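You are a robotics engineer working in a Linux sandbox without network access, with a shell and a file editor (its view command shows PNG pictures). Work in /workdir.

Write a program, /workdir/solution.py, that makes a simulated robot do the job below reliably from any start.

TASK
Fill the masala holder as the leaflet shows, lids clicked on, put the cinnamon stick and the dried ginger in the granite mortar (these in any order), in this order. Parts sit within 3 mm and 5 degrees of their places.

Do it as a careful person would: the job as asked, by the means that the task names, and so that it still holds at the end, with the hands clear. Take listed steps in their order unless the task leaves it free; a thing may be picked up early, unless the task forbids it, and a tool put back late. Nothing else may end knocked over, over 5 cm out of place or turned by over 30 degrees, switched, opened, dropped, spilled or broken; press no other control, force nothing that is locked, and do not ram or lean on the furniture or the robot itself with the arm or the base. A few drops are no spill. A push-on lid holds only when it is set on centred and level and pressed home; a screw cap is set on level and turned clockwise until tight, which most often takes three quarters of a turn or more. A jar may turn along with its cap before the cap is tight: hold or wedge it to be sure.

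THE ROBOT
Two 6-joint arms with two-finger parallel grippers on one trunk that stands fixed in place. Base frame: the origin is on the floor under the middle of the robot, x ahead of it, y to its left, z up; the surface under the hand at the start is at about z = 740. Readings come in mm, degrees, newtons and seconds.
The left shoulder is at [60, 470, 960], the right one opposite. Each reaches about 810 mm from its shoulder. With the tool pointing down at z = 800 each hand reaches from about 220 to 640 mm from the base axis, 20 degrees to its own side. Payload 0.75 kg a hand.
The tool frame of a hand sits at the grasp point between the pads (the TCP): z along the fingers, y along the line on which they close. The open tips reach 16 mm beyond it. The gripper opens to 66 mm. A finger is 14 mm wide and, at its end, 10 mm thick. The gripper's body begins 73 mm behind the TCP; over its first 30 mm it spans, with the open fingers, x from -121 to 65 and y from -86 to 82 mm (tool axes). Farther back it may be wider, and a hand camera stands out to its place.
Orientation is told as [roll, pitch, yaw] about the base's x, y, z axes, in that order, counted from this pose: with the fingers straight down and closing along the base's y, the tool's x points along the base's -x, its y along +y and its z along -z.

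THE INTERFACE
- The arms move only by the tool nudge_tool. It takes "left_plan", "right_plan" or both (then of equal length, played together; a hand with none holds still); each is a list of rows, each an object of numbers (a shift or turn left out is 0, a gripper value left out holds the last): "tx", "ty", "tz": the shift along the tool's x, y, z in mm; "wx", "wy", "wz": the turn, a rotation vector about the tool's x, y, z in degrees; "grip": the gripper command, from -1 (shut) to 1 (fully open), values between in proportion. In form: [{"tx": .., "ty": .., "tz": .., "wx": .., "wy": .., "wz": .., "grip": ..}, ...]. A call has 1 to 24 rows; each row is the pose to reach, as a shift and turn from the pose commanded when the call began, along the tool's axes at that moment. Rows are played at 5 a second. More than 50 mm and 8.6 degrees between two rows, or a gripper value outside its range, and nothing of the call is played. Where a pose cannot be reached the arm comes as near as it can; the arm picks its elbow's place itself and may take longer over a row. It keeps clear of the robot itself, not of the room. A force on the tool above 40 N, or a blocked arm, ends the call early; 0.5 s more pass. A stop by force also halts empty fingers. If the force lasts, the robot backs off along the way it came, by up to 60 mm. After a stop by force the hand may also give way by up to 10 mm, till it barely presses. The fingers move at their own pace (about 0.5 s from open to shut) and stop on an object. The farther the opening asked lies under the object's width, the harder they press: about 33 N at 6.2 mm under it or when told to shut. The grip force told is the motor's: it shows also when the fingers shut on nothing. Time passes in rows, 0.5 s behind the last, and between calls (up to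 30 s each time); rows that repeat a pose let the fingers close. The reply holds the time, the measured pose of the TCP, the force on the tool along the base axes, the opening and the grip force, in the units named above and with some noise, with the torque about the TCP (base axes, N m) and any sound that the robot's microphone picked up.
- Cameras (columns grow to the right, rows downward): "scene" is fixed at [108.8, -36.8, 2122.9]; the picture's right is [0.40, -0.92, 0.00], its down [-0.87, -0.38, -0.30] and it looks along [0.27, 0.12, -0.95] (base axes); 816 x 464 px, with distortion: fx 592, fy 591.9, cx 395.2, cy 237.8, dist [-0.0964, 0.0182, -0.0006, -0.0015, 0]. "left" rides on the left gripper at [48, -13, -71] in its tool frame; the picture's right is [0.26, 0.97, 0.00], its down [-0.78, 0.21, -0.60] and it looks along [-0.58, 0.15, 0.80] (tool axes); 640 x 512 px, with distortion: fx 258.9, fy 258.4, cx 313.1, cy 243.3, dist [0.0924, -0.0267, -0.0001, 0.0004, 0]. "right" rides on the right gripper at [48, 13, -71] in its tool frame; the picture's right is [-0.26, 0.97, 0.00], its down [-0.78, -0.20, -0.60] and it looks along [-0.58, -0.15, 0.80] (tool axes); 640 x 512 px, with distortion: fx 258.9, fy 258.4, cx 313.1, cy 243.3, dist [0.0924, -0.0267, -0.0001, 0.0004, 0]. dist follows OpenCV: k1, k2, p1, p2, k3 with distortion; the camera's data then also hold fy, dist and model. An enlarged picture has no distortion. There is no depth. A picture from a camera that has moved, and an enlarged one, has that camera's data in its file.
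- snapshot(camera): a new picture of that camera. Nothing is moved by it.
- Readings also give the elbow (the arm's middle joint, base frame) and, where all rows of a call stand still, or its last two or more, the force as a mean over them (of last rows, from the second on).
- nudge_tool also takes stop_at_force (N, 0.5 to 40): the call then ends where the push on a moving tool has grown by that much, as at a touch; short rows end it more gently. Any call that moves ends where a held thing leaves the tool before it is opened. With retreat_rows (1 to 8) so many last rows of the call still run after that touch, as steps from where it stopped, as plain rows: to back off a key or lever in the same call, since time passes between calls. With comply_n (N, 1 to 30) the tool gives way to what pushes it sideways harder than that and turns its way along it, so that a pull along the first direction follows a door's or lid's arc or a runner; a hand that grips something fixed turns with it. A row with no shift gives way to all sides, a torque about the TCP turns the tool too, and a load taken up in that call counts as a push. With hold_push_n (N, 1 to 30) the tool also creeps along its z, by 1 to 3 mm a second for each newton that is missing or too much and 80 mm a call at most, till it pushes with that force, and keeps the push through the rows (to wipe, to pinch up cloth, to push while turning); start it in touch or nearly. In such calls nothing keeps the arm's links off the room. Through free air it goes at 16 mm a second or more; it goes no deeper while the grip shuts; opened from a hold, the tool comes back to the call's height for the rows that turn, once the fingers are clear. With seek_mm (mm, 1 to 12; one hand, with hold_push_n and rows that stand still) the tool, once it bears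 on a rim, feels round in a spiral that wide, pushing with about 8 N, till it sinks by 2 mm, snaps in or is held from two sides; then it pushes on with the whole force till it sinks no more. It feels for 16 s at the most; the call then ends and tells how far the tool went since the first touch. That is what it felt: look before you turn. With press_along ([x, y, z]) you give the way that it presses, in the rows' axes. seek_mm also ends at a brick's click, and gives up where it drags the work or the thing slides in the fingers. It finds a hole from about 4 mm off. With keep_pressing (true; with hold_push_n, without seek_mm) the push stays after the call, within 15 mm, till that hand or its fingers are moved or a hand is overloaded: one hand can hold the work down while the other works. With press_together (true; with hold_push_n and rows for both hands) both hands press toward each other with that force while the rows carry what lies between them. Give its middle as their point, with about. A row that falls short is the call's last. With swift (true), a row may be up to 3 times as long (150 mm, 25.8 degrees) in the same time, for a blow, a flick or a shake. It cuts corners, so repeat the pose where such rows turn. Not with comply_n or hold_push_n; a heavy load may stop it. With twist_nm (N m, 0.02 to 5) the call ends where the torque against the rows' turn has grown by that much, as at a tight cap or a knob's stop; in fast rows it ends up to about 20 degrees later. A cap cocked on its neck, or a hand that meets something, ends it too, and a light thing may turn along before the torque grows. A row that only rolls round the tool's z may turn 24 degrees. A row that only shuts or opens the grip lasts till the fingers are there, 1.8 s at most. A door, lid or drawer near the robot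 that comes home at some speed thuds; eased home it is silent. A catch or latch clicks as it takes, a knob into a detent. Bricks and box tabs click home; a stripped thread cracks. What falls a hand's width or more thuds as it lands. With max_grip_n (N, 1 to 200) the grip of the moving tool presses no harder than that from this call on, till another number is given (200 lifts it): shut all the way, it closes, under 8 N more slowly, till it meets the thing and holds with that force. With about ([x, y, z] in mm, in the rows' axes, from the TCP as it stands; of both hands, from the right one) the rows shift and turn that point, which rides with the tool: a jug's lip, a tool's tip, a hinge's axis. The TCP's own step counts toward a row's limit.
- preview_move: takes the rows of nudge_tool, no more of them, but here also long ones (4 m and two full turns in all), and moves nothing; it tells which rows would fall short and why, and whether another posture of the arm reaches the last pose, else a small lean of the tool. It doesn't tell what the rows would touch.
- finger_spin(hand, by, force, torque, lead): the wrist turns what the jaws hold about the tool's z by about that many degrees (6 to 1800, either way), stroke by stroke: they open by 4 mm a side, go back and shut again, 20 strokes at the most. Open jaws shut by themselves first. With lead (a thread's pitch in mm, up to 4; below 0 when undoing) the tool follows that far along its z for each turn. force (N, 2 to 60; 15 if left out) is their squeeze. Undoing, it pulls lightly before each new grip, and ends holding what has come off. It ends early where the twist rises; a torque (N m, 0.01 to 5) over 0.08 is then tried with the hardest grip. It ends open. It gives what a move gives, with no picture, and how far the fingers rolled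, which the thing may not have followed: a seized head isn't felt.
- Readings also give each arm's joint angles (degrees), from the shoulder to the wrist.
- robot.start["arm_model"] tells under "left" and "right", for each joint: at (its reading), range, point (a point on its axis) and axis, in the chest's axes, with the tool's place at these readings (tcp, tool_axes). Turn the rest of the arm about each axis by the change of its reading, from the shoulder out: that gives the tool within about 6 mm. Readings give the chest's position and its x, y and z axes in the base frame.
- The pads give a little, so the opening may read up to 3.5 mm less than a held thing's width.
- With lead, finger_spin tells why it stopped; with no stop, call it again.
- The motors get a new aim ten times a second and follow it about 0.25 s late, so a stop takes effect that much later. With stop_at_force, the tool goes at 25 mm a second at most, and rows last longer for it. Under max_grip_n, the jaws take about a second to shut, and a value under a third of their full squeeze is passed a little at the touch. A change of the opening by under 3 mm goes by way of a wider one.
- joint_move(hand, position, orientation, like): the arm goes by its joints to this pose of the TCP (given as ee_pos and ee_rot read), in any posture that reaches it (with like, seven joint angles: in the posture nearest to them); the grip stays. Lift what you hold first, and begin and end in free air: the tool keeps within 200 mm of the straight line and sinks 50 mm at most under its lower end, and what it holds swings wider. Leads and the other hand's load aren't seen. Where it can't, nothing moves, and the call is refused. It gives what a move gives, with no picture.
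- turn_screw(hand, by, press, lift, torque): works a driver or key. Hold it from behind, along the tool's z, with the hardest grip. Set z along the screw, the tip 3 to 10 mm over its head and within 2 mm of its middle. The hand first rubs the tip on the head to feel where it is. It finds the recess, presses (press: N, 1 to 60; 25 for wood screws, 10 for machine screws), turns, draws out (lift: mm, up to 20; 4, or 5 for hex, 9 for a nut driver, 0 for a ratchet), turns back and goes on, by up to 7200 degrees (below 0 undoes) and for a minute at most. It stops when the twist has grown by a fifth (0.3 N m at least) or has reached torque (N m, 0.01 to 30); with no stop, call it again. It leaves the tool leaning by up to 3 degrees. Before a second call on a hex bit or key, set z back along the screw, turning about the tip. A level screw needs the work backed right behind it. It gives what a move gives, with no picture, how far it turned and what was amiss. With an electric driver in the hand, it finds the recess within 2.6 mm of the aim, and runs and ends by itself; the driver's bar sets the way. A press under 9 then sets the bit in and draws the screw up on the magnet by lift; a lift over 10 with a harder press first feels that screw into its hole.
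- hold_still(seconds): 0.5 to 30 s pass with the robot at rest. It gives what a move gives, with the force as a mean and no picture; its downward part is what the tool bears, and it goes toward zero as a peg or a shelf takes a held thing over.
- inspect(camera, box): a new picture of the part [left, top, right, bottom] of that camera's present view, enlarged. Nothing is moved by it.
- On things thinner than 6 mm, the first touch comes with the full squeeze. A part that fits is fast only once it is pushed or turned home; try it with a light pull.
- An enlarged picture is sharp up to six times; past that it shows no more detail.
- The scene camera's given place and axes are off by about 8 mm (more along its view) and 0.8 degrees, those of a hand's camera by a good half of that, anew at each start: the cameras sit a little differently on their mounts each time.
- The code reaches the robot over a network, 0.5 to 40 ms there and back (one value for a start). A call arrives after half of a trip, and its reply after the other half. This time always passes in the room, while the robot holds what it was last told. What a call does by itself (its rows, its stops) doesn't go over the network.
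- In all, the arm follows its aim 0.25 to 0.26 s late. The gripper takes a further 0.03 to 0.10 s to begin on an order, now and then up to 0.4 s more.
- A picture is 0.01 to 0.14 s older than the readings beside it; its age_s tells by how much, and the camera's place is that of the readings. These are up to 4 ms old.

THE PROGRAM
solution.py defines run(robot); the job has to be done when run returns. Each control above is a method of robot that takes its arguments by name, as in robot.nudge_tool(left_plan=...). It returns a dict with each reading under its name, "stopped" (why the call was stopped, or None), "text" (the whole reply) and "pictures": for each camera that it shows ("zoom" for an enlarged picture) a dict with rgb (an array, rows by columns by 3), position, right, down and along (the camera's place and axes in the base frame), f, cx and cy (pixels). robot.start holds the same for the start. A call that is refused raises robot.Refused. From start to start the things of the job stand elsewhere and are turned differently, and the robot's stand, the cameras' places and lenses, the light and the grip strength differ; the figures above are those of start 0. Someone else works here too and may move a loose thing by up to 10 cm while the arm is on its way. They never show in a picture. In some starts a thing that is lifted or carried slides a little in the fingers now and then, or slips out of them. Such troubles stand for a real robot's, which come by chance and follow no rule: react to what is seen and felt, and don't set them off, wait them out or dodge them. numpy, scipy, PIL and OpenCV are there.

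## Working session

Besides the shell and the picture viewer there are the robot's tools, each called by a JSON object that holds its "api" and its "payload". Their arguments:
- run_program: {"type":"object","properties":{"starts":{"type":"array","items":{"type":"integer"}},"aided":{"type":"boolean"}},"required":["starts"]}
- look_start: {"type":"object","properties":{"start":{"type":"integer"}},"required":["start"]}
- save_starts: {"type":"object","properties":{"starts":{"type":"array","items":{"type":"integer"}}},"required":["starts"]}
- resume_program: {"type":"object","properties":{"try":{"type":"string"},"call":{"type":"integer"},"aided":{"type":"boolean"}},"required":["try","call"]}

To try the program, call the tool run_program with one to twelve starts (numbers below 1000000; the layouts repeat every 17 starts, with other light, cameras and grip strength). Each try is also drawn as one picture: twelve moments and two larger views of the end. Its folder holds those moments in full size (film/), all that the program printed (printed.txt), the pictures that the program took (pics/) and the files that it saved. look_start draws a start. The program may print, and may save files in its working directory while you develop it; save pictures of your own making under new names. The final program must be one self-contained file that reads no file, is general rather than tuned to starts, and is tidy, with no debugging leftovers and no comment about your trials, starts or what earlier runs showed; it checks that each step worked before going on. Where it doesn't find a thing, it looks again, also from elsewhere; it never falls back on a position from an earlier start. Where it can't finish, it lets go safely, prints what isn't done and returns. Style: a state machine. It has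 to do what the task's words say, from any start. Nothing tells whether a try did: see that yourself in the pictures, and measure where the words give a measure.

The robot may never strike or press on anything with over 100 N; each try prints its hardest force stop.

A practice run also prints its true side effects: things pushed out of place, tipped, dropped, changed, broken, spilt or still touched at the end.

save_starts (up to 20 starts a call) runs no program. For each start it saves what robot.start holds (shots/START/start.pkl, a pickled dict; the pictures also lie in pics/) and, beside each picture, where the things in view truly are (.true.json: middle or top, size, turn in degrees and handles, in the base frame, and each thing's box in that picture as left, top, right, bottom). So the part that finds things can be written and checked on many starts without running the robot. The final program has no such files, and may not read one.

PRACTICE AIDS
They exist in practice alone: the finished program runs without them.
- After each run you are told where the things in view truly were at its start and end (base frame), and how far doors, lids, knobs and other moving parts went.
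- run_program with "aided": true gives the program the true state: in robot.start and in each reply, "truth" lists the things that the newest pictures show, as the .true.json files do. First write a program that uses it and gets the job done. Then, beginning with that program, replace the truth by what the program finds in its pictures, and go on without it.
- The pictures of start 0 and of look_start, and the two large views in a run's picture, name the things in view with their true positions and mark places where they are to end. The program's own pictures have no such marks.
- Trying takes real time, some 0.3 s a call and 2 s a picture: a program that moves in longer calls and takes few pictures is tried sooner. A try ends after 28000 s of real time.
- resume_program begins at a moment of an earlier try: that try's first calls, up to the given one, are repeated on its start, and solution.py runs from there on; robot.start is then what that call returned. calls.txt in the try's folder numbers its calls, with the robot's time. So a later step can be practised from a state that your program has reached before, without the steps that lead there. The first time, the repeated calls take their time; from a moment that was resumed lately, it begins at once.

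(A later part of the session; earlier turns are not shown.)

```bash
cd /workdir; cat src/60_job.py
```

```text
# ---------------------------------------------------------------- the job

MOST_SETBACKS, MOST_MOVES = 8, 90
FEELING = [np.zeros(3)] * 2 + [radius * rot_z(angle + radius)[:, 0]
                               for radius in (1.3, 2.6, 4.0) for angle in np.arange(6) * np.pi / 3]


class Setback(Exception):
    """A step did not work out; the job looks afresh and goes on from what it sees."""


class Job:
    """The state machine: each state is a method that returns the next one.

    wake - survey - calibrate - survey, and then for each thing
    choose - approach - grasp - carry - aim - insert - press - release - check - survey.
    A step that fails leads by way of recover to a new survey.
    """

    def __init__(self, robot):
        self.robot = robot
        self.arms = [Arm(robot, hand) for hand in SIDES]
        self.world = World()
        self.boxes = zoom_boxes(Picture.of(robot.start["pictures"]["scene"]))
        self.done, self.checked, self.searched_for = [], set(), set()
        self.move = self.held = self.away = self.calibrated_on = None
        self.setbacks = self.moves = self.tries = 0

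    def run(self):
        state = self.wake
        while state:
            note('%6.1f' % max(arm.reply['time_s'] for arm in self.arms), state.__name__)  #DEV
            keep(what='state', name=state.__name__, wall=_time.time(), cpu=_time.process_time(), time=max(arm.reply['time_s'] for arm in self.arms))  #DEV
            try:
                state = state()
            except Exception as trouble:
                note('SETBACK', repr(trouble), '' if isinstance(trouble, (Setback, Stopped)) else _traceback.format_exc())  #DEV
                print("Setback:", trouble)
                self.setbacks += 1
                state = self.recover if self.setbacks < MOST_SETBACKS + 4 else None
        for seat in SEATS:
            if seat not in self.done:
                print("Not done:", seat.title)

    # What is known

    def planner(self):
        return Planner(self.arms, self.world, self.done)

    def sight(self, arm):
        return Sight(arm, self.world.things + self.planner().placed, self.held)

    def missing(self):
        """The names of which more things are still needed than are seen lying about."""
        names = [seat.name for seat in self.planner().left]
        return {name for name in names if names.count(name) > len(self.world.named(name))}

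    def holding(self):
        return self.held is not None and self.move.arm.opening > 4

    def tool_over(self, height):
        """The tool's pose that has the held thing this high over the place where it is to end."""
        return shifted(self.move.end, UP * height) @ inverse(self.held.pose)

    def height_over(self):
        return (self.move.arm.tool @ self.held.pose)[2, 3] - self.move.end[2, 3]

    def least_height(self, gap):
        """The height over its place down to which the held thing can go with the fingers this far off the ground."""
        fingers = apply(self.tool_over(0), finger_points(self.move.arm.opening))
        return max((self.world.surface(fingers) + gap - fingers[:, 2]).max(), -2)

    # Ways of the arms; only one at a time is away from its resting place

    def travel(self, arm, goal, **options):
        if self.away not in (None, arm):
            self.park()
        self.away = arm
        arm.run_along(route(arm, goal, self.planner().terrain(), self.held), 36 if self.held is None else 24, **options)

    def park(self):
        if self.away is not None:
            self.travel(self.away, self.away.model.tool(self.away.resting(90 * DEG)))
            self.away = None

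    # States that find things out

    def wake(self):
        for arm in self.arms:
            arm.jump(pose((330, 380 * arm.side, 1030), aimed(0, 0)))
            arm.sweep(arm.resting(40 * DEG), opening=WIDE_OPEN)
            arm.sweep(arm.resting(90 * DEG))
        return self.survey

    def survey(self):
        """See from above where everything is, and whether all that was put in place is there."""
        self.park()
        tiles = [Picture.of(self.robot.inspect(camera="scene", box=box)["pictures"]["zoom"]) for box in self.boxes]
        snap_count(len(tiles))  #DEV
        if not self.world.take_in(stitch(tiles)):
            raise Setback("the holder is not in sight")
        self.done = self.world.update(self.done, self.checked)
        if set(self.done) - self.checked:
            self.setbacks = 0
        self.checked = set(self.done)
        note('   ', snap_count(0), 'holder', self.world.holder[:2, 3], '%.1f' % (yaw_of(self.world.holder) / DEG), ' '.join('%s(%.0f,%.0f,%.0f/%.0f)' % (t.name[:3] + '!' * t.fallen, *t.pose[:3, 3], lean_of(t.pose) / DEG) for t in self.world.things))  #DEV
        self.move = None
        if self.setbacks >= MOST_SETBACKS:
            return self.finish
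        if self.calibrated_on is not None:
            if np.abs(as_step(inverse(self.calibrated_on) @ self.world.holder) / spread(2, 0.7)).max() > 1:
                for arm in self.arms:
                    arm.model.forget()
            self.calibrated_on = None
        return self.choose if all(arm.model.views for arm in self.arms) else self.calibrate

    def calibrate(self):
        """Learn each arm's errors from pictures of the holder."""
        self.moves += 1
        if self.moves > MOST_MOVES:
            return self.finish
        holder = self.calibrated_on = self.world.holder
        for arm in self.arms:
            model, worst = arm.model, 0
            for goal in itertools.islice(viewpoints(arm, self.planner().terrain()), 0 if model.views else 12):
                self.travel(arm, goal)
                sight = self.sight(arm)
                if model.fingertips is None:
                    model.fingertips = sight.fingertips()
                fit = sight.holder(holder, *((spread(15, 3), 21, 2) if model.views else (spread(25, 5), 50, 6)))
                fit = sight.holder(fit.pose, spread(15, 3))
                if fit.support > 0.5 and fit.count > 100:
                    model.views.append((arm.joints, holder @ inverse(fit.pose) @ sight.picture.camera))
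                    arm.teak = teak_tone(sight.picture, fit.pose)
                    worst = model.solve()
                if len(model.views) == 7 or worst > 7:
                    break
            note('   ', arm.hand, len(model.views), 'worst %.1f' % worst, 'offsets', model.numbers[:6] / DEG, 'base', model.numbers[12:18] / spread(1, 1), 'mount', model.numbers[18:] / spread(1, 1))  #DEV
            if len(model.views) < 4 or worst > 7:
                model.forget()
                raise Setback(f"the {arm.hand} hand's pictures of the holder do not agree")
        return self.survey

    def search(self):
        """Look with the hands' cameras for what the scene camera does not show."""
        self.searched_for |= self.missing()
        for arm in self.arms:
            for goal in overviews(arm, self.planner().terrain()):
                if self.missing():
                    self.travel(arm, goal)
                    self.world.add_from(stitch([arm.picture()]), arm.teak, self.done)
                    snap_count()  #DEV
        return self.choose

    def choose(self):
        planner = self.planner()
        self.moves, self.tries = self.moves + 1, 0
        if not planner.due or self.moves > MOST_MOVES:
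            return self.finish
        if self.missing() - self.searched_for:
            return self.search
        pull = planner.pull()
        self.move = planner.room_for(pull) or pull if pull else planner.next_move()
        if self.move is None:
            self.searched_for = set()
            raise Setback(f"no way is seen to get the {planner.due[0].title}")
        if self.move is pull:
            return self.draw_holder
        note('   ', self.move.thing.name, self.move.arm.hand, 'to', self.move.seat and self.move.seat.title, 'tilt %.0f effort %.1f' % (np.arcsin(-self.move.grasp[2, 0]) / DEG, self.move.effort))  #DEV
        return self.approach

    # States that handle things

    def draw_holder(self):
        """Draw the holder a little nearer with the shut fingers."""
        pull = self.move
        arm = pull.arm
        self.travel(arm, shifted(pull.start, 70 * UP), opening=0)
        holder = self.holder_seen(self.sight(arm), 12)
        if holder is None:
            raise Setback("the holder is not where it was")
        start = holder @ inverse(self.world.holder) @ pull.start
        arm.glide(shifted(start, 20 * UP))
        arm.glide(start, 6, free=False)
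        if arm.tool[2, 3] > start[2, 3] + 6:
            raise Setback("the fingers missed the hollow")
        way = (pull.end - pull.start)[:3, 3]
        arm.glide(shifted(start, way + 3 * unit(way) - 3 * UP), 6, free=False)
        note('    pulled', arm.tool[:3, 3] - start[:3, 3], way, pull.holder[:2, 3], yaw_of(pull.holder) / DEG)  #DEV
        arm.glide(shifted(arm.tool, -8 * unit(way)), 6, free=False)
        arm.glide(shifted(arm.tool, 60 * UP), free=False)
        self.world.holder = pull.holder
        return self.survey

    def holder_seen(self, sight, reach):
        """Where the hand's camera sees the holder, within this reach of where the survey saw it; or None."""
        fit = sight.holder(self.world.holder, spread((reach / 2, reach / 2, 2), (0.25, 0.25, reach / 6)), reach, 2)
        note('    holder', as_step(inverse(self.world.holder) @ fit.pose) / spread(1, 1), 'support %.2f %d' % (fit.support, fit.count))  #DEV
        return fit.pose if fit.support > 0.6 and fit.count > 8 + reach else None

    def follow_seat(self, sight, reach):
        """Take the place where the held thing is to end from a picture of the holder or, for a lid, of its tin."""
        move, holder = self.move, self.holder_seen(sight, reach)
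        found = holder is not None
        if found:
            move.end, move.holder = holder @ inverse(move.holder) @ move.end, holder
        if move.seat.name == "lid":
            tin = min((thing for thing in sight.things if thing.kind_name == "tin"), key=lambda thing: apart(thing.pose, move.end))
            below = move.end @ flat(0, 0, -41.5)
            fit = sight.thing(tin, below, spread((1.5, 1.5, 1) if found else (3, 3, 1), (0.3, 0.3, 0.01)), 0 if found else 4.5)
            note('    tin', fit.pose[:3, 3] - below[:3, 3], 'support %.2f %d' % (fit.support, fit.count))  #DEV
            if fit.support > (0.3 if found else 0.5):
                move.end, found = shifted(move.end, (fit.pose - below)[:3, 3] * [1, 1, 0]), True
        return found

    def locate(self, reach):
        """Take the pose of the thing that is to be picked up from a picture of the hand's camera, if it is in it."""
        move = self.move
        thing, kind = move.thing, move.thing.kind
        on_holder = within(self.world.holder, HOLDER_SIZE, move.start[:3, 3], -15)
        askew = on_holder or kind.round and len(self.world.leanings(move.start)) > 1
        sigma = spread((5, 5, 5 if on_holder else 2 if kind.round else 1),
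                       (*[6 if askew else 0.3] * 2, 0.01 if kind.round else 4))
        fit = self.sight(move.arm).thing(thing, move.start, sigma, reach)
        note('    found', fit.pose[:3, 3] - move.start[:3, 3], 'lean %.1f (%.1f) yaw %.1f support %.2f %.2f %d' % (lean_of(fit.pose) / DEG, lean_of(move.start) / DEG, wrap(yaw_of(fit.pose) - yaw_of(move.start)) / DEG, fit.support, fit.weakest, fit.count))  #DEV
        found = fit.support > max(0.85 * kind.least_support, 0.4) and fit.weakest > 0.2
        if found:
            thing.pose = move.start = fit.pose
        return found

    def approach(self):
        """Go over the thing and find it there; if it is not found, look once more from farther back."""
        move = self.move
        arm, thing, planned = move.arm, move.thing, move.start
        goal = move.start @ move.grasp
        hover = shifted(goal, UP * max(BOARD_TOP + 88 - goal[2, 3], 45))
        self.travel(arm, hover, opening=GRIPS[thing.kind_name].opening)
        if not self.locate(9):
            arm.glide(drawn_back(arm, hover, 35, 25))
            if not self.locate(18):
                self.world.things.remove(thing)
                self.world.not_there.append(thing)
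                raise Setback(f"the {thing.title} is not where it was")
            self.travel(arm, shifted(move.start @ move.grasp, UP * (hover - goal)[2, 3]))
        out_of_reach = joint_room(arm.model.rough_joints(move.start @ move.grasp)) < -0.3 * DEG
        rethink = apart(planned, move.start) > 9 or move.effort > 25 and not thing.measured
        thing.measured = True
        return self.choose if out_of_reach or rethink else self.grasp

    def grasp(self):
        move = self.move
        arm, thing, grip = move.arm, move.thing, GRIPS[move.thing.kind_name]
        goal, pad = move.start @ move.grasp, 8 * UP
        arm.glide(shifted(goal, UP * (thing.kind.size[2] - grip.tips + 8)))
        if not self.locate(0) and not self.locate(4.5):
            raise Setback(f"the {thing.title} is no longer in sight")
        goal = move.start @ move.grasp
        arm.trim(pad, apply(goal, pad), 2.5, 2)
        arm.glide(goal, 10, free=False)
        arm.trim(pad, apply(goal, pad), 1.5, 3)
        if arm.tool[2, 3] > goal[2, 3] + 2.5:
            arm.sink(arm.tool[2, 3] - goal[2, 3])
        note('    at', (inverse(goal) @ arm.tool)[:3, 3], 'dz %.1f' % (arm.tool[2, 3] - goal[2, 3]), 'q2 %.1f q5 %.1f' % tuple(arm.joints[[1, 4]] / DEG))  #DEV
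        if arm.tool[2, 3] > goal[2, 3] + 6:
            raise Setback(f"the fingers do not get down beside the {thing.title}")
        where = inverse(arm.tool) @ thing.pose
        where[1, 3] -= apply(where, move.grip_point)[1]
        arm.relax()
        arm.grip(0)
        note('    width', arm.opening, arm.reply[arm.hand + '_finger_force'])  #DEV
        if not -7 < arm.opening - grip.width < 5:
            raise Setback(f"the {thing.title} is not between the fingers")
        self.held, arm.load = replace(thing, pose=where), thing.kind.mass
        self.world.things.remove(thing)
        return self.carry

    def carry(self):
        move = self.move
        self.travel(move.arm, self.tool_over(28 + (move.seat.depth if move.seat else 0)))
        return self.aim

    def aim(self):
        """See how the thing sits in the fingers, and where exactly it has to go."""
        move = self.move
        arm, seat = move.arm, move.seat
        if not self.holding():
            raise Setback(f"the {self.held.title} has slipped out")
        planned = self.tool_over(0)
        sight = self.sight(arm)
        fit = sight.in_hand(move.grip_point)
        note('    in hand', as_step(inverse(self.held.pose) @ fit.pose) / spread(1, 1), 'support %.2f %d' % (fit.support, fit.count), 'width', arm.opening)  #DEV
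        if fit.support > 0.4:
            self.held.pose = fit.pose
        elif fit.visible > 50 and seat and seat.depth:
            raise Setback(f"the {self.held.title} is not seen in the fingers")
        if np.abs(as_step(inverse(planned) @ self.tool_over(0)) / spread(8, 7)).max() > 1 and self.tries < 3:
            return self.adapt
        if seat is None:
            return self.set_down
        if not self.follow_seat(sight, 6):
            return self.look_again
        return self.insert if seat.depth else self.set_down

    def look_again(self):
        """Look for the seat more widely and from farther back."""
        move = self.move
        arm, over = move.arm, move.arm.tool
        if not arm.pinned:
            self.travel(arm, drawn_back(arm, over, 25, 45))
        if not self.follow_seat(self.sight(arm), 18):
            raise Setback("the holder is not where it was")
        self.travel(arm, self.tool_over(28 + move.seat.depth))
        return self.insert if move.seat.depth else self.set_down

    def adapt(self):
        """The thing has shifted in the fingers: find a way to set it down as it is held now, if need be elsewhere."""
        move, held, planner = self.move, self.held, self.planner()
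        self.tries += 1
        if move.arm.pinned:
            return self.put_down
        spins = SPINS if held.kind.round else UNTURNED
        way = move.seat and planner.landing(move.arm, held, [move.holder @ move.seat.pose], move.seat.spins)
        if not way:
            spots = [move.end] * (move.seat is None) + planner.free_spots(held)
            move.seat, way = None, planner.landing(move.arm, held, spots, spins + TIPPED * held.kind.round)
        if way:
            move.end = way.where
        else:
            where = move.start @ move.grasp @ held.pose
            lowest = apply(where, held.kind.corners())[:, 2].min()
            move.end = shifted(where, UP * (self.world.surface(where[:3, 3]) - lowest))
        note('    adapt', move.seat and move.seat.title, way and way.effort, move.end[:3, 3])  #DEV
        return self.carry

    def set_down(self):
        arm, least, before = self.move.arm, max(self.least_height(-1), -1), np.inf
        arm.glide(self.tool_over(least), 8, free=False)
        while self.move.seat is None and least + 3 < self.height_over() < before - 0.7:
            before = self.height_over()
            arm.sink(min(before - least, 6))
        note('    down', (self.move.arm.tool @ self.held.pose - self.move.end)[:3, 3], self.move.arm.reply[self.move.arm.hand + '_wrist_force'])  #DEV
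        return self.release

    def insert(self):
        """Lower the thing into its seat; where it meets the rim, feel about for the way in."""
        move = self.move
        arm, depth, least = move.arm, move.seat.depth, self.least_height(2)
        foot, target, home = self.held.pose[:3, 3], move.end[:3, 3], max(depth / 2 + 1, least + 4)
        def miss(): return (apply(arm.tool, foot) - target).round(1), round(lean_of(arm.tool @ self.held.pose) / DEG, 1), arm.reply[arm.hand + '_wrist_force'], arm.sounds  #DEV
        arm.sounds.clear()
        arm.glide(self.tool_over(depth + 6), 6)
        arm.trim(foot, target)
        note('    trimmed', *miss())  #DEV
        arm.sink(self.height_over() - max(depth - 7, least))
        note('    entered', *miss())  #DEV
        heights = []
        for offset in FEELING:
            heights.append(self.height_over())
            if heights[-1] < np.median(heights) - 0.9:
                arm.sink(5)
                heights.clear()
                note('    caught', *miss())  #DEV
            if self.height_over() < max(depth - 3.5, least + 3.5):
                if self.height_over() > least + 2:
                    arm.glide(self.tool_over(least), 6, free=False)
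                note('    down', *miss())  #DEV
                if self.height_over() < home or not arm.pinned:
                    break
            arm.trim(foot, target + offset, 0.4, 2)
            note('    feel', offset[:2], *miss())  #DEV
        if self.height_over() < home:
            return self.press if move.seat.name == "lid" else self.release
        self.tries += 1
        if self.tries > 2 or arm.pinned:
            raise Setback(f"the {self.held.title} does not go in")
        arm.relax()
        arm.glide(self.tool_over(depth + 28), 8, free=False)
        return self.aim

    def press(self):
        """Press the held lid down till it clicks, but not so hard that the fingers slide off it."""
        arm = self.move.arm
        for _ in range(7):
            if arm.clicked or self.height_over() < -4.5:
                break
            arm.push(3)
            note('    press', (arm.tool @ self.held.pose - self.move.end)[:3, 3], arm.reply[arm.hand + '_wrist_force'], arm.sounds)  #DEV
        return self.release

    def release(self):
        move = self.move
        arm = move.arm
        move.thing = Thing(self.held.name, arm.tool @ self.held.pose, self.held.fallen)
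        self.world.things.append(move.thing)
        self.held, arm.load, self.tries = None, 0.0, 0
        arm.relax()
        arm.grip(arm.opening + 10)
        arm.glide(shifted(arm.tool, 45 * UP), free=False)
        arm.resync()
        return self.check if move.seat else self.survey

    def check(self):
        """See from close by whether the thing sits in its place."""
        move = self.move
        arm, thing, seat = move.arm, move.thing, move.seat
        if seat.depth:
            sight = self.sight(arm)
            holder = sight.holder(move.holder, spread((3, 3, 2), (0.25, 0.25, 1)), 6, 2)
            fit = sight.thing(thing, move.end, spread(4, (4, 4, 0.01 if thing.kind.round else 4)), 3)
            off = inverse(holder.pose @ seat.pose) @ fit.pose
            note('    check', off[:3, 3], 'lean %.1f yaw %.1f' % (lean_of(off) / DEG, yaw_of(off) / DEG), 'support %.2f %d holder %.2f %d' % (fit.support, fit.count, holder.support, holder.count), arm.sounds)  #DEV
            seen = fit.support > thing.kind.least_support and holder.support > 0.5
            amiss = seen and (np.linalg.norm(off[:2, 3]) > 4.5 or off[2, 3] > 5.5 or lean_of(off) > 7 * DEG)
            thing.pose = self.world.holder @ seat.pose @ off if seen else thing.pose
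            if seat.name == "lid" and not arm.clicked:
                return self.choose if amiss or self.tries else self.press_from_above
            if amiss and seat.name != "lid":
                return self.choose
            if seen:
                self.checked.add(seat)
                self.setbacks = 0
        self.world.things.remove(thing)
        self.done.append(seat)
        return self.survey

    def press_from_above(self):
        """Press a lid that lies on its tin home with the shut fingertips."""
        move = self.move
        arm = move.arm
        self.tries += 1
        rotation = arm.tool[:3, :3]
        tip = np.array([4.0 * np.sign(-rotation[2, 0]), 0, 16])
        goal = pose(apply(move.end, 15 * UP) - rotation @ tip, rotation)
        arm.glide(shifted(goal, 12 * UP), 8, opening=0)
        arm.trim(tip, move.end[:3, 3], 1.5)
        arm.glide(shifted(goal, -UP), 5, free=False)
        for _ in range(8):
            if not arm.clicked:
                arm.push(4)
                note('    push', (arm.tool - goal)[:3, 3], arm.reply[arm.hand + '_wrist_force'], arm.sounds)  #DEV
        arm.relax()
        arm.glide(shifted(goal, 30 * UP), free=False)
        arm.grip(WIDE_OPEN)
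        return self.check

    # States that end a step or the job

    def recover(self):
        """Take a thing that is still held back to where it came from, or else put it down; with an empty hand, rise."""
        arm, move = self.away, self.move
        if arm is None:
            return self.survey
        arm.relax()
        holding = self.holding()
        if holding and (arm.pinned or move.end is move.start or self.setbacks > MOST_SETBACKS):
            return self.put_down
        if isinstance(move, Move):
            arm.mishaps.append((move.start if self.held is None else move.end) @ move.grasp)
            move.end, move.seat, self.tries = move.start, None, 0
        if not holding:
            self.held, arm.load = None, 0.0
            arm.grip(min(arm.opening + 12, WIDE_OPEN))
        arm.glide(shifted(arm.tool, UP * np.clip(850 - arm.tool[2, 3], 15, 30 if holding else 70)), free=False)
        arm.resync()
        return self.carry if holding else self.survey

    def put_down(self):
        """Lower the held thing, level, on to whatever is under it."""
        arm = self.move.arm
        where = arm.tool @ self.held.pose
        height = min(self.world.surface(apply(where, self.held.kind.footprint())).max() - 1, where[2, 3])
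        with contextlib.suppress(Stopped):
            arm.glide(levelled(where, height) @ inverse(self.held.pose), 5, free=False)
        self.move.seat = None
        return self.release

    def finish(self):
        self.park()


def run(robot):
    Job(robot).run()
```

```bash
cd /workdir; cat src/30_survey.py src/20_things.py
```

```text
# ---------------------------------------------------------------- the survey from above

AREA = ((205.0, 835.0), (-595.0, 665.0))
GRAIN = 0.7


def zoom_boxes(scene):
    """Boxes of the scene picture whose enlargements cover the work area."""
    (x0, x1), (y0, y1) = AREA
    grid = np.stack(np.meshgrid(np.arange(x0, x1 + 1, 10), np.arange(y0, y1 + 1, 10), BOARD_TOP), -1)
    pixels = scene.project(grid.reshape(-1, 3))
    pixels = pixels[scene.inside(pixels, 0)]
    width = 16 * round(scene.focal[0] * 0.42 / 16)
    size = np.array([width, width * 9 // 16])
    limit = np.array(scene.rgb.shape[1::-1]) - size

    def corners(values, length):
        count = int(np.ceil(np.ptp(values) / (length - 8)))
        return np.linspace(values.min(), values.max() - length, count)

    boxes = []
    for top in corners(pixels[:, 1], size[1]):
        band = pixels[(pixels[:, 1] >= top) & (pixels[:, 1] <= top + size[1])]
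        for left in corners(band[:, 0], size[0]):
            corner = np.clip([left, top], 0, limit).astype(int)
            boxes.append([int(value) for value in (*corner, *(corner + size))])
    return boxes


def stitch(tiles):
    """Join pictures that were taken from one point into one that looks straight down from there."""
    (x0, x1), (y0, y1) = AREA
    size = (round((y1 - y0) / GRAIN), round((x1 - x0) / GRAIN))
    eye = tiles[0].camera[:3, 3]
    camera = pose(eye, [[0, -1, 0], [-1, 0, 0], [0, 0, -1]])
    focal, centre = (eye[2] - BOARD_TOP) / GRAIN, ((y1 - eye[1]) / GRAIN, (x1 - eye[0]) / GRAIN)
    rgb = np.zeros((size[1], size[0], 3), np.uint8)
    lens = np.array([[focal, 0, centre[0]], [0, focal, centre[1]], [0, 0, 1]])
    for tile in tiles:
        tile_lens = np.array([[tile.focal[0], 0, tile.centre[0]], [0, tile.focal[1], tile.centre[1]], [0, 0, 1]])
        warp = lens @ camera[:3, :3].T @ tile.camera[:3, :3] @ np.linalg.inv(tile_lens)
        straight = cv2.undistort(tile.rgb, tile_lens, tile.distortion) if tile.distortion.any() else tile.rgb
        cv2.warpPerspective(straight, warp, size, rgb, cv2.INTER_LINEAR, cv2.BORDER_TRANSPARENT)
    return Picture(rgb, (focal, focal), centre, camera)


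def scan(top, outline, height, yaws, shrink):
    """Slide a level outline over the top view; gives the best score and its yaw at each cell."""
    maps = top.edge_maps(shrink)
    origin = top.ground(np.array(top.rgb.shape[1::-1]) / 2, height)
    scale = top.focal[0] / (top.camera[2, 3] - height) / shrink
    pad = int(np.linalg.norm(outline.points, axis=1).max() * 1.15 * scale) + 2
    padded = np.pad(maps, ((0, 0), (pad, pad), (pad, pad))).astype(np.uint16)
    rows, columns = maps.shape[1:]
    best, best_yaw = np.zeros((rows, columns), np.uint16), np.zeros((rows, columns), np.float32)
    for yaw in yaws:
        pixels, normals = draw(top, outline.moved(inverse(top.camera) @ flat(*origin, yaw)))
        cells = np.clip(np.round((pixels - top.project(origin)) / shrink), -pad, pad).astype(int) + pad
        total = np.zeros_like(best)
        for (column, row), index in zip(cells, direction_bins(normals)):
            total += padded[index, row:row + rows, column:column + columns]
        best_yaw[total > best] = yaw
        np.maximum(best, total, out=best)
    return best / np.float32(255 * len(outline.points)), best_yaw


def likely_poses(top, outline, height, yaws, shrink, count, gap, weights=1):
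    """The poses at which a level outline scores best, at least gap apart."""
    scores, best_yaw = scan(top, outline, height, yaws, shrink)
    scores *= weights
    for _ in range(count):
        row, column = np.unravel_index(scores.argmax(), scores.shape)
        pixel = (np.array([column, row]) + 0.5) * shrink - 0.5
        yield flat(*top.ground(pixel, height), best_yaw[row, column])
        cv2.circle(scores, (int(column), int(row)), int(gap / GRAIN / shrink), 0, -1)


BOARD_OUTLINE = rectangle(np.zeros(3), *BOARD_SIZE, (0.4, -0.9, -0.2), 12)
NAMES = {"mortar": ["mortar"], "tin": SPICES, "fallen": SPICES, "lid": ["lid"] * 4, "pestle": ["pestle"],
         "scoop": ["scoop"], "cinnamon": ["cinnamon"], "ginger": ["ginger"]}
CELL = 2.0
GRID = np.stack(np.broadcast_arrays(np.arange(*AREA[0], CELL)[:, None], np.arange(*AREA[1], CELL), TABLE_TOP), -1)


def cells_of(points):
    cells = np.round((points[..., :2] - GRID[0, 0, :2]) / CELL).astype(int)
    return tuple(np.clip(cells, 0, np.array(GRID.shape[:2]) - 1).T)


def levelled(where, height):
    return flat(where[0, 3], where[1, 3], height, yaw_of(where))


def within(where, size, points, inset=0.0):
    return (np.abs(apply(inverse(where), points)[..., :2]) < np.array(size) / 2 - inset).all(-1)


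def teak_tone(picture, holder):
    """The colour of the holder's bare wood; other colours are judged against it."""
    pixels = picture.project(apply(holder, patch((0, 12, 0), 320, 4)))
    return np.median(tone(picture.sample(pixels[picture.inside(pixels)])), 0)


def unlikeness(look, kind_name, name):
    usual, vary = look_of(kind_name, name)
    return np.linalg.norm((look - usual) / vary, axis=-1)


class World:
    """What the scene camera knows: the board, the holder, the loose things and what else is in the way."""

    def __init__(self):
        self.correction = self.holder = self.first_holder = self.board = self.top = self.teak = self.posts = None
        self.clutter = self.deep_in_clutter = np.zeros(GRID.shape[:2])
        self.things, self.placed, self.not_there = [], [], []

    def named(self, name):
        return [thing for thing in self.things if thing.name == name]

    def take_in(self, top):
        """Take in a new top view of the scene camera; tells whether the holder is in it."""
        self.top = top
        if self.correction is not None:
            top.camera = self.correction @ top.camera
        if not self.find_holder():
            return False
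        self.teak = teak_tone(top, self.holder)
        if self.board is None:
            self.first_holder = self.holder
            self.find_board()
        return True

    def update(self, done, checked):
        """Find the loose things, and give those of the seats that are indeed filled.

        A seat that has been checked before counts as filled unless its thing is clearly seen elsewhere.
        """
        lidded = [seat.pose[0, 3] for seat in done if seat.name == "lid"]
        shown = [seat for seat in done if seat.kind_name == "tin" and seat.pose[0, 3] in lidded or self.shows(seat)]
        filled = [seat for seat in done if seat in shown or seat in checked]
        note('    not shown', [(seat.title, seat in checked) for seat in done if seat not in shown]) if len(shown) < len(done) else 0  #DEV
        self.placed = [seat.thing(self.holder) for seat in filled]
        former, self.things = self.things, []
        for kind_name in NAMES:
            self.find_things(kind_name, filled, former)
        for seat in [seat for seat in filled if seat not in shown]:
            others = [other for other in filled if other is not seat]
            if any(self.find_things(kind_name, others, [], 0.6) for kind_name in NAMES if seat.name in NAMES[kind_name]):
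                filled = others
        self.find_clutter()
        if self.posts is None:
            self.posts = [pestle.pose @ flat(x, y, 0) for pestle in self.named("pestle") for x in (-25, 25) for y in (-19, 19)]
        return filled

    def add_from(self, top, teak, done):
        """Look for the missing things in a top view of a hand's camera."""
        self.top, self.teak = top, teak
        for kind_name in NAMES:
            for thing in self.find_things(kind_name, done, [], 0.4):
                thing.seen_by_hand = True

    def shows(self, seat):
        """Whether a seat's thing is seen in it; a spice in the mortar is told by its colour."""
        where = self.holder @ seat.pose
        if seat.depth:
            thing, sure = self.examine(seat.kind_name, where, seated=True)
            note('      shows', seat.title, thing.name, '%.2f' % sure, (inverse(where) @ thing.pose)[:2, 3]) if sure < 0.3 or apart(thing.pose, where) > 3 else 0  #DEV
            return sure > 0 and thing.name == seat.name and apart(thing.pose, where) < 7
        inside = patch((0, 0, 0), 64, 64)
        colours = self.tones(apply(where, inside[np.linalg.norm(inside, axis=1) < 32])) - self.teak
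        look, vary = look_of(seat.name, seat.name)[:, 1:3]
        note('      shows', seat.title, (np.abs(colours[:, 1:] - look) < 0.1 + vary).all(1).sum())  #DEV
        return (np.abs(colours[:, 1:] - look) < 0.1 + vary).all(1).sum() > 130

    def tones(self, points):
        return tone(self.top.sample(self.top.project(points)))

    def find_holder(self):
        top, first = self.top, self.correction is None
        sigma = spread((10, 10, 25), (0.8, 0.8, 3)) if first else spread((10, 10, 0.01), (0.001, 0.001, 3))
        for swing in (180,) if first else (10, 180):
            yaws = np.arange(-swing, swing + 1, 2) * DEG + (0 if first else yaw_of(self.holder))
            guesses = [self.holder] * (not first) + list(likely_poses(top, HOLDER_OUTLINE[::4], HOLDER_TOP, yaws, 4, 3, 6))
            fit = max((fit_outline(top, HOLDER_OUTLINE.moved, guess, guess, sigma, reaches=(8, 6, 4, 3, 2, 2))
                       for guess in guesses), key=lambda each: each.strength)
            if fit.support > 0.45:
                break
        else:
            return False
        if first:
            eye, normal = top.camera[:3, 3], fit.pose[:3, 2]
            upright = pose(eye) @ pose(rotation=turn(np.cross(normal, UP))) @ pose(-eye)
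            self.correction = shifted(upright, UP * (HOLDER_TOP - (upright @ fit.pose)[2, 3]))
            top.camera, fit.pose = self.correction @ top.camera, self.correction @ fit.pose
        self.holder = levelled(fit.pose, HOLDER_TOP)
        return True

    def find_board(self):
        guesses = likely_poses(self.top, BOARD_OUTLINE, BOARD_TOP, np.arange(-115, -65, 0.6) * DEG, 4, 6, 5)
        fits = [fit_outline(self.top, BOARD_OUTLINE.moved, guess, guess, spread((10, 10, 0.01), (0.001, 0.001, 1)),
                            reaches=(14, 8, 4, 3)) for guess in guesses]
        self.board = max(fits, key=lambda fit: fit.strength).pose

    def surface(self, points):
        """The height of what lies under these points: table, board or holder."""
        heights = np.where(within(self.board, BOARD_SIZE, points), BOARD_TOP, TABLE_TOP)
        return np.where(within(self.holder, HOLDER_SIZE, points), HOLDER_TOP, heights)

    def rest(self, kind, where):
        """Move a thing along the camera's line of sight until it rests on what is under it."""
        sight = self.top.camera[:3, 3] - where[:3, 3]
        on_tin = shifted(where, sight * (HOLDER_TOP + 34 - where[2, 3]) / sight[2])
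        if kind is KINDS["lid"] and any(thing.kind_name == "tin" and apart(thing.pose, on_tin) < 18 for thing in self.placed):
            return on_tin
        for _ in range(2):
            if lean_of(where) < 4 * DEG:
                rise = self.surface(where[:3, 3]) - where[2, 3]
            else:
                underside = apply(where, kind.footprint(2))
                rise = (self.surface(underside) - underside[:, 2]).max()
            where = shifted(where, sight * rise / sight[2])
        return where

    def leanings(self, where):
        """The ways in which a round thing may lean where it stands, as turns about the world's axes."""
        local = apply(inverse(self.board), where[:3, 3])
        turns = [np.zeros(3)]
        if within(self.holder, HOLDER_SIZE, where[:3, 3], -30):
            turns += [rot_z(angle)[:, 0] * 14 * DEG for angle in np.arange(6) * np.pi / 3]
        for axis in (0, 1):
            if -8 < abs(local[axis]) - BOARD_SIZE[axis] / 2 < 38:
                turns.append(np.cross(UP, self.board[:3, axis]) * np.sign(local[axis]) * 11 * DEG)
        return turns

    def examine(self, kind_name, guess, seated=False):
        """Fit a thing of this kind near the guess; gives it with a measure of how sure that is (0 if not at all)."""
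        kind = KINDS[kind_name]
        outline_at = outliner(kind.shape, self.top)
        guess = guess if seated else self.rest(kind, guess)
        frame = pose(apply(guess, UP * kind.pivot))
        if kind.round:
            turns = [np.zeros(3)] if seated else self.leanings(guess)
            sigma = spread((3, 3, 0.01), (5, 5, 0.001) if len(turns) > 1 else 0.001)
        else:
            askew = not seated and len(self.leanings(guess)) > 2
            turns, sigma = [np.zeros(3), np.pi * UP], spread((3, 3, 0.01), (*[8 if askew else 0.001] * 2, 6))
        fit = max((fit_outline(self.top, outline_at, frame @ pose(rotation=turn(swing)) @ inverse(frame) @ guess, frame,
                               sigma, reaches=(5, 3, 2, 2)) for swing in turns), key=lambda each: each.strength)
        where = fit.pose if seated else self.rest(kind, fit.pose)
        face = self.tones(apply(where, kind.face))
        look = np.r_[np.median(face, 0) - self.teak, face[:, 0].std()]
        unlike, name = min((unlikeness(look, kind_name, name), name) for name in NAMES[kind_name])
        if kind_name == "fallen":
            where = self.mouth_ahead(name, where)
        plausible = fit.support > kind.least_support * (0.7 if seated else 1) and unlike < 4.3
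        sure = plausible * (fit.support + fit.weakest) / 2 / (1 + (unlike / 4) ** 2)
        keep(what='examine', name=name, kind=kind_name, seated=seated, support=fit.support, weakest=fit.weakest, unlike=unlike, look=look, pose=where) if seated or SPY else 0  #DEV
        sure *= 0.6 ** sum(thing.name == name and apart(thing.pose, where) < 8 for thing in self.not_there if not seated)
        return Thing(name, where, kind_name == "fallen"), sure

    def mouth_ahead(self, name, where):
        """The pose of a fallen tin, turned if need be so that its bare steel end lies toward +x."""
        ends = [np.median(self.tones(apply(where, patch((x, 0, 43), 6, 14))), 0) - self.teak for x in (-19, 19)]
        behind, ahead = (np.linalg.norm(end[1:] - look_of("fallen", name)[0, 1:3]) for end in ends)
        return where @ flat(0, 0, 0, np.pi * (ahead < behind))

    def taken(self, thing, others):
        """Whether a thing's middle lies, in the picture, on a well's or on another thing; a lid may lie on a tin."""
        pixel = self.top.project(thing.pivot()[:3, 3])
        on_holder = apply(inverse(self.holder), self.top.ground(pixel, HOLDER_TOP))[:2]
        if thing.kind.round and np.linalg.norm(on_holder - list(WELLS.values()), axis=1).min() < 4:
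            return True
        for other in others:
            if thing.name == "lid" and other.kind_name == "tin" and other in self.placed:
                continue
            local = apply(inverse(other.pose), self.top.ground(pixel, other.pivot()[2, 3]))[:2] / other.kind.size[:2]
            if (np.hypot(*local) if other.kind.round else np.abs(local).max()) < 0.5:
< truncated lines 279-287 >
...mean - self.teak, uneven])[1::2, 1::2]
        return 1 / (1 + np.min([unlikeness(look, kind_name, name) for name in names], 0) ** 2 / 40)

    def find_things(self, kind_name, done, former, least=0.22):
        """Add and give the missing things of a kind; they are first looked for where they were before."""
        kind = KINDS[kind_name]
        wanted = collections.Counter(NAMES[kind_name]) - collections.Counter(each.name for each in done + self.things)
        former = [thing for thing in former if thing.kind_name == kind_name and thing.name in wanted]

        def choose(sightings):
            chosen = []
            for thing, sure in sorted(sightings, key=lambda each: -each[1]):
                if (sure >= least and sum(other.name == thing.name for other in chosen) < wanted[thing.name]
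                        and not self.taken(thing, self.things + chosen + self.placed)
                        and not self.deep_in_clutter[cells_of(thing.pose[:3, 3])]):
                    chosen.append(thing)
            return chosen

        sightings = [self.examine(kind_name, levelled(thing.pose, thing.pose[2, 3]) if not kind.round else
                                  pose(thing.pivot()[:3, 3] - UP * kind.pivot))
                     for thing in former]
        if len(choose([each for each in sightings if each[1] > kind.least_support])) < sum(wanted.values()):
            template = kind.shape.outline(UP * 1e5).moved(pose(-UP * kind.pivot))
            template = template[::1 + len(template.points) // 60]
            yaws = [0] if kind.round else np.arange(0, 360, 7.5) * DEG
            weights = 1 if kind.round else self.likeness(kind_name, wanted)
            guesses = likely_poses(self.top, template, BOARD_TOP + kind.pivot, yaws, 2, 18, 14, weights)
            sightings += [self.examine(kind_name, shifted(guess, -UP * kind.pivot)) for guess in guesses]
        found = choose(sightings + [(thing, 0.55) for thing in former if thing.seen_by_hand])
        self.things += found
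        return found

    def silhouettes(self):
        """The cells of the table that the loose things cover in the top view."""
        eye, covered = self.top.camera[:3, 3], np.zeros(GRID.shape[:2], np.uint8)
        for thing in self.things:
            rays = apply(thing.pose, thing.kind.corners()) - eye
            rows, columns = cells_of(eye + rays * (TABLE_TOP - eye[2]) / rays[:, 2:])
            cv2.fillConvexPoly(covered, cv2.convexHull(np.c_[columns, rows].astype(np.int32)), 1)
        return ndimage.distance_transform_edt(covered == 0) * CELL < 9

    def find_clutter(self):
        """Whatever stands behind the board, such as the leaflet, is taken to rise steeply from its foot."""
        tones, covered = self.tones(GRID) - self.teak, self.silhouettes()
        behind = apply(inverse(self.board), GRID)[..., 1] > BOARD_SIZE[1] / 2 + 20
        odd = (tones[..., 1] < -0.35) | (np.abs(tones[..., 2]) > 0.45)
        odd &= behind & ~within(self.holder, HOLDER_SIZE, GRID, -12) & ~covered
        odd = ndimage.binary_opening(np.pad(odd, 20, "edge"), iterations=2)
        odd = ndimage.binary_closing(np.maximum.accumulate(odd), np.ones((1, 21)))
        depth = ndimage.distance_transform_edt(odd[20:-20, 20:-20]) * CELL
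        self.deep_in_clutter = depth > 30
        self.clutter = np.where((depth > 0) & ~covered | self.deep_in_clutter, TABLE_TOP + np.minimum(15 + 3 * depth, 270), 0)

# ---------------------------------------------------------------- the things

TABLE_TOP, BOARD_TOP, HOLDER_TOP = 740.0, 746.0, 766.0
BOARD_SIZE, HOLDER_SIZE = (840.0, 370.0), (340.0, 210.0)

# The holder's frame lies in the middle of its top: x runs from the cloves to the tea, y to the wells.
SPICES = ("clove", "cardamom", "pepper", "tea")
WELLS = dict(zip(SPICES, ((-120, 66), (-40, 66), (40, 66), (120, 66))))
RING_COLOURS = dict(zip(SPICES, ((178, 76, 72), (95, 148, 88), (82, 106, 168), (232, 190, 75))))
TEAK = (165, 115, 80)
MORTAR_RECESS, PESTLE_SLOT, SCOOP_SLOT = (-85, -46), (75, -22), (75, -74)


def holder_outline():
    outline = (circle((*MORTAR_RECESS, 0), 35.5, DARKER, 4) + rectangle((*PESTLE_SLOT, 0), 101, 32.5, DARKER, 4)
               + rectangle((*SCOOP_SLOT, 0), 95, 29, DARKER, 4))
    for spice, (x, y) in WELLS.items():
        outline += circle((x, y, 0), 28.6, tone(RING_COLOURS[spice]) - tone(TEAK), 4)
        outline += rectangle((x, y - 40, 0), 62, 14, (1, -0.5, -0.4), 4)
    return outline


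HOLDER_OUTLINE = holder_outline()
HOLDER_EDGE = rectangle(np.zeros(3), *HOLDER_SIZE, (-0.5, 1, 0.2), 6, 4)
LYING = pose(rotation=rot_y(np.pi / 2))


class Lathed:
    """A shape that is round about an axis, given by (height, radius) corners from end to end.

    Marks are the corners that show as an edge even away from the silhouette, with their change of colour.
    """

    def __init__(self, corners, marks=None, edge=ANY_CHANGE, axis=np.eye(4), spacing=2.5):
        self.heights, self.radii = np.array(corners, float).T
        self.marks, self.edge, self.axis, self.spacing = marks or {}, edge, axis, spacing
        self.facing = unit(np.stack([np.diff(self.heights), -np.diff(self.radii)], 1))
        self.to_axis = inverse(axis)
        self.rings = {index: circle((0, 0, corners[index][0]), corners[index][1], self.marks.get(index, edge), spacing)
                      for index in range(1, len(corners) - 1)}

    def contains(self, points):
        local = apply(self.to_axis, points)
        return np.hypot(local[..., 0], local[..., 1]) < np.interp(local[..., 2], self.heights, self.radii) - 0.3

    def outline(self, eye):
        eye = apply(self.to_axis, eye)
        parts = []
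        for index, ring in self.rings.items():
            sight = np.c_[-ring.across @ eye - self.radii[index], np.full(len(ring.points), eye[2] - self.heights[index])]
            below, above = (sight @ self.facing[index - 1:index + 1].T > 0).T
            inward = unit(self.facing[index - 1:index + 1].sum(0))
            rim = Outline(ring.points, ring.along, ring.across * inward[0] - UP * inward[1], ring.change)
            parts.append(ring[below | above] if index in self.marks else rim[below != above])
        for index, (outward, upward) in enumerate(self.facing):
            reach = outward * np.hypot(eye[0], eye[1])
            offset = outward * self.radii[index] - upward * (eye[2] - self.heights[index])
            if abs(offset) < reach:
                for side in (1, -1):
                    out = rot_z(np.arctan2(eye[1], eye[0]) + side * np.arccos(offset / reach))[:, 0]
                    first, last = (out * self.radii[k] + UP * self.heights[k] for k in (index, index + 1))
                    parts.append(line(first, last, -out * outward - UP * upward, self.edge, self.spacing))
        return joined(parts).moved(self.axis)


def rounded_rectangle(centre, length, width, radius, change=ANY_CHANGE):
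    outline = rectangle(centre, length, width, change, 2.5, radius)
    bend = circle(centre, radius, change, 2.5)
    bend.points = bend.points - np.sign(bend.across) * [length / 2 - radius, width / 2 - radius, 0]
    return outline + bend[np.abs(bend.across[:, :2]).min(1) > 0.05]


class Scoop:
    """The scoop stands on z = 0 with its bowl toward -x."""

    handle = Lathed([(-5, 0), (-5, 7.8), (42.3, 7.8), (44.5, 5), (44.5, 0)], axis=shifted(LYING, (0, 0, 10.7)))
    hollow = rounded_rectangle(np.array([-25, 0, 18]), 34.7, 20.5, 8, DARKER)
    rim = rounded_rectangle(np.array([-25, 0, 17]), 40, 26, 9)
    foot = rounded_rectangle(np.array([-25, 0, 4.5]), 39.5, 25.5, 9)

    def contains(self, points):
        bowl = (np.abs(points - [-25, 0, 8.5]) < [17.5, 11, 8]).all(-1)
        return bowl | self.handle.contains(points)

    def outline(self, eye):
        far = self.rim[((eye - self.rim.points) * self.rim.across).sum(1) > 0]
        near = self.foot[((eye - self.foot.points) * self.foot.across).sum(1) < 0]
        handle = self.handle.outline(eye)
        return self.hollow + far + near + handle[handle.points[:, 0] > -3]


class Topped:
    """A shape whose sides take on the colour of what is around it, so that only its top is used."""

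    def __init__(self, top, corners):
        self.top, self.contains = top, Lathed(corners).contains

    def outline(self, eye):
        return self.top


def patch(centre, length, width):
    return np.stack(np.meshgrid(np.arange(-length / 2, length / 2 + 0.1), np.arange(-width / 2, width / 2 + 0.1), 0),
                    -1).reshape(-1, 3) + centre


@dataclass
class Kind:
    """What all things of one kind share. Their frame lies in the middle of the underside."""
    shape: object
    size: tuple
    pivot: float
    face: np.ndarray
    least_support: float
    mass: float = 0.03
    close_up: object = None

    @property
    def near(self):
        """The shape as a hand's camera sees it."""
        return self.close_up or self.shape

    @property
    def round(self):
        return self.size[0] == self.size[1]

    def footprint(self, inset=0.0):
        length, width = self.size[0] - 2 * inset, self.size[1] - 2 * inset
        if self.round:
            return circle((0, 0, 0), length / 2).points
        return np.array([(-1, -1, 0), (1, -1, 0), (1, 1, 0), (-1, 1, 0)]) * (length / 2, width / 2, 0)

    def corners(self):
        return np.vstack([self.footprint(), self.footprint() + UP * self.size[2]])


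def lying(corners, radius, edge=ANY_CHANGE, marks=None):
    return Lathed(corners, marks, edge, shifted(LYING, UP * radius), 2)


# A tin that lies on its side is a kind of its own, with its mouth toward +x.
RIGHTED = pose(26 * UP) @ inverse(shifted(LYING, 22 * UP))
KINDS = {
    "tin": Kind(Lathed([(1, 0), (1, 22), (38.5, 22), (52, 22), (52, 20.8), (52, 0)], {2: ANY_CHANGE, 4: DARKER}),
                (44, 44, 52), 52, patch((0, 0, 48), 22, 22), 0.4, 0.06),
    "fallen": Kind(lying([(-25, 0), (-25, 22), (12.5, 22), (26, 22), (26, 0)], 22, marks={2: ANY_CHANGE}),
                   (52, 44, 44), 22, patch((-7, 0, 42), 26, 16), 0.5, 0.06),
    "lid": Kind(Topped(circle((0, 0, 14.7), 25.1, np.add(GREYER, (0.12, 0, 0)), 2), [(0, 0), (0, 26), (13, 26), (14.5, 0)]),
                (52, 52, 15), 14.7, patch((0, 0, 15), 26, 26), 0.6),
    "mortar": Kind(Topped(circle((0, 0, 54), 44.3, GREYER) + circle((0, 0, 54), 35, DARKER),
                          [(0, 0), (0, 34), (14, 34), (25, 42), (33, 45.5), (52, 44), (53, 0)]),
                   (91, 91, 54), 54, circle((0, 0, 54), 40).points, 0.45, 0.5,
                   Lathed([(0, 0), (0.5, 34.4), (17.2, 34.4), (17.5, 37.1), (21, 42.2), (34.4, 45.5), (52.9, 45.4),
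                           (53.9, 44.4), (53.901, 34.9), (53.902, 0)], {8: DARKER})),
    "pestle": Kind(lying([(-48, 0), (-47, 8), (-44, 14.5), (-15, 14.5), (32, 12), (39, 14.3), (45, 14.3), (47.3, 7),
                          (48, 0)], 14.5, GREYER), (96, 29, 29), 14.5, patch((0, 0, 27), 80, 14), 0.35, 0.15),
    "scoop": Kind(Scoop(), (90, 26, 18), 14, patch((20, 0, 17), 40, 8), 0.5),
    "cinnamon": Kind(lying([(-21, 0), (-21, 7.3), (21, 7.3), (21, 0)], 7.4), (42, 15, 15), 7.4, patch((0, 0, 14), 28, 8), 0.5),
    "ginger": Kind(lying([(-21.5, 0), (-17, 5), (-10, 8), (9, 8.7), (15, 6.5), (20, 2.5), (20.5, 0)], 8.5),
                   (44, 18, 17), 8.5, patch((0, 0, 15), 26, 8), 0.45),
}

# Each thing's face: its three tones less those of the teak and its unevenness, with how much they vary.
LOOKS = {
    "clove": ((-0.46, -0.03, -0.40, 0.22), (0.15, 0.08, 0.10, 0.06)),
    "cardamom": ((-0.09, -0.56, 0.22, 0.24), (0.15, 0.08, 0.10, 0.06)),
    "pepper": ((-1.00, -0.39, -0.51, 0.16), (0.15, 0.08, 0.10, 0.06)),
    "tea": ((-0.69, -0.19, -0.33, 0.05), (0.15, 0.08, 0.10, 0.06)),
    "fallen clove": ((-0.3, 1.15, -0.1, 0.2), (0.3, 0.2, 0.2, 0.2)),
    "fallen cardamom": ((-0.25, -1.15, 0.7, 0.2), (0.3, 0.2, 0.2, 0.2)),
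    "fallen pepper": ((-0.2, -1.15, -1.35, 0.2), (0.3, 0.2, 0.2, 0.2)),
    "fallen tea": ((0.2, -0.05, 1.6, 0.2), (0.3, 0.2, 0.25, 0.2)),
    "lid": ((0.31, -0.55, -0.50, 0.01), (0.25, 0.12, 0.12, 0.03)),
    "mortar": ((0.36, -0.58, -0.52, 0.10), (0.15, 0.08, 0.08, 0.04)),
    "pestle": ((0.15, -0.57, -0.50, 0.20), (0.15, 0.08, 0.08, 0.04)),
    "scoop": ((0.36, -0.25, 0.01, 0.06), (0.15, 0.20, 0.13, 0.05)),
    "cinnamon": ((-0.10, 0.17, 0.05, 0.05), (0.15, 0.07, 0.10, 0.04)),
    "ginger": ((0.36, -0.36, 0.04, 0.05), (0.15, 0.15, 0.11, 0.04)),
}


def look_of(kind_name, name):
    return np.array(LOOKS["fallen " * (kind_name == "fallen") + name])


@dataclass(eq=False)
class Thing:
    name: str
    pose: np.ndarray
    fallen: bool = False
    seen_by_hand: bool = False
    measured: bool = False

    @property
    def kind_name(self):
        return "fallen" if self.fallen else "tin" if self.name in SPICES else self.name

    @property
    def title(self):
        return self.name + " tin" * (self.name in SPICES)

    @property
    def kind(self):
        return KINDS[self.kind_name]

    def pivot(self):
        return self.pose @ pose(UP * self.kind.pivot)


SIGHT_STEPS = np.array([1.5, 3, 5, 8, 12, 16, 21, 26, 32, 38, 45, 52, 60, 70, 80, 90, 102, 115, 130])


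def unhidden(outline, eye, solids):
    """The part of an outline that none of the solids, each a (shape, pose), hides from the eye."""
    way = eye - outline.points
    distance = np.linalg.norm(way, axis=1)[:, None]
    lengths = np.hstack([np.minimum(SIGHT_STEPS, distance), np.maximum(distance - np.arange(30, 110, 7), 1.5)])
    rays = outline.points[:, None] + lengths[..., None] * unit(way)[:, None]
    free = np.ones(len(way), bool)
    for shape, where in solids:
        free &= ~shape.contains(apply(inverse(where), rays)).any(1)
    return outline[free]


def outliner(shape, picture, solids=()):
    """A function that gives what this picture would show of the shape's outline at any pose."""
    eye = picture.camera[:3, 3]

    def outline_at(where):
        outline = shape.outline(apply(inverse(where), eye)).moved(where)
        return unhidden(outline, eye, [(shape, where), *solids])

    return outline_at


FINGERTIPS = np.array([0.0, 0.0, 16.0])


class Fingers:
    """The two wedge-shaped fingers in the tool's frame: their dark silhouette, and their bulk a little enlarged."""

    def __init__(self, opening):
        self.half = opening / 2

    def outline(self):
        edges = []
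        for side in (1, -1):
            near, far = np.array([(8.4, (self.half + 0.2) * side, 16.2), (-1.9, self.half * side, 16.2)])
            edges += [line(near, far, (0, side, -1), DARKER, 1),
                      line(far, far + (-17, 4.5 * side, -50), (1, side, 0), DARKER, 2),
                      line(near, near + (8, 18 * side, -40), (-1, 0, -1), DARKER, 2)]
        return joined(edges)

    def contains(self, points):
        back = 17 - points[..., 2]
        out = np.abs(points[..., 1]) - self.half
        return (back > 0) & (np.abs(points[..., 0]) < 6 + 0.33 * back) & (out > 0.3) & (out < 2 + 0.45 * back)
```

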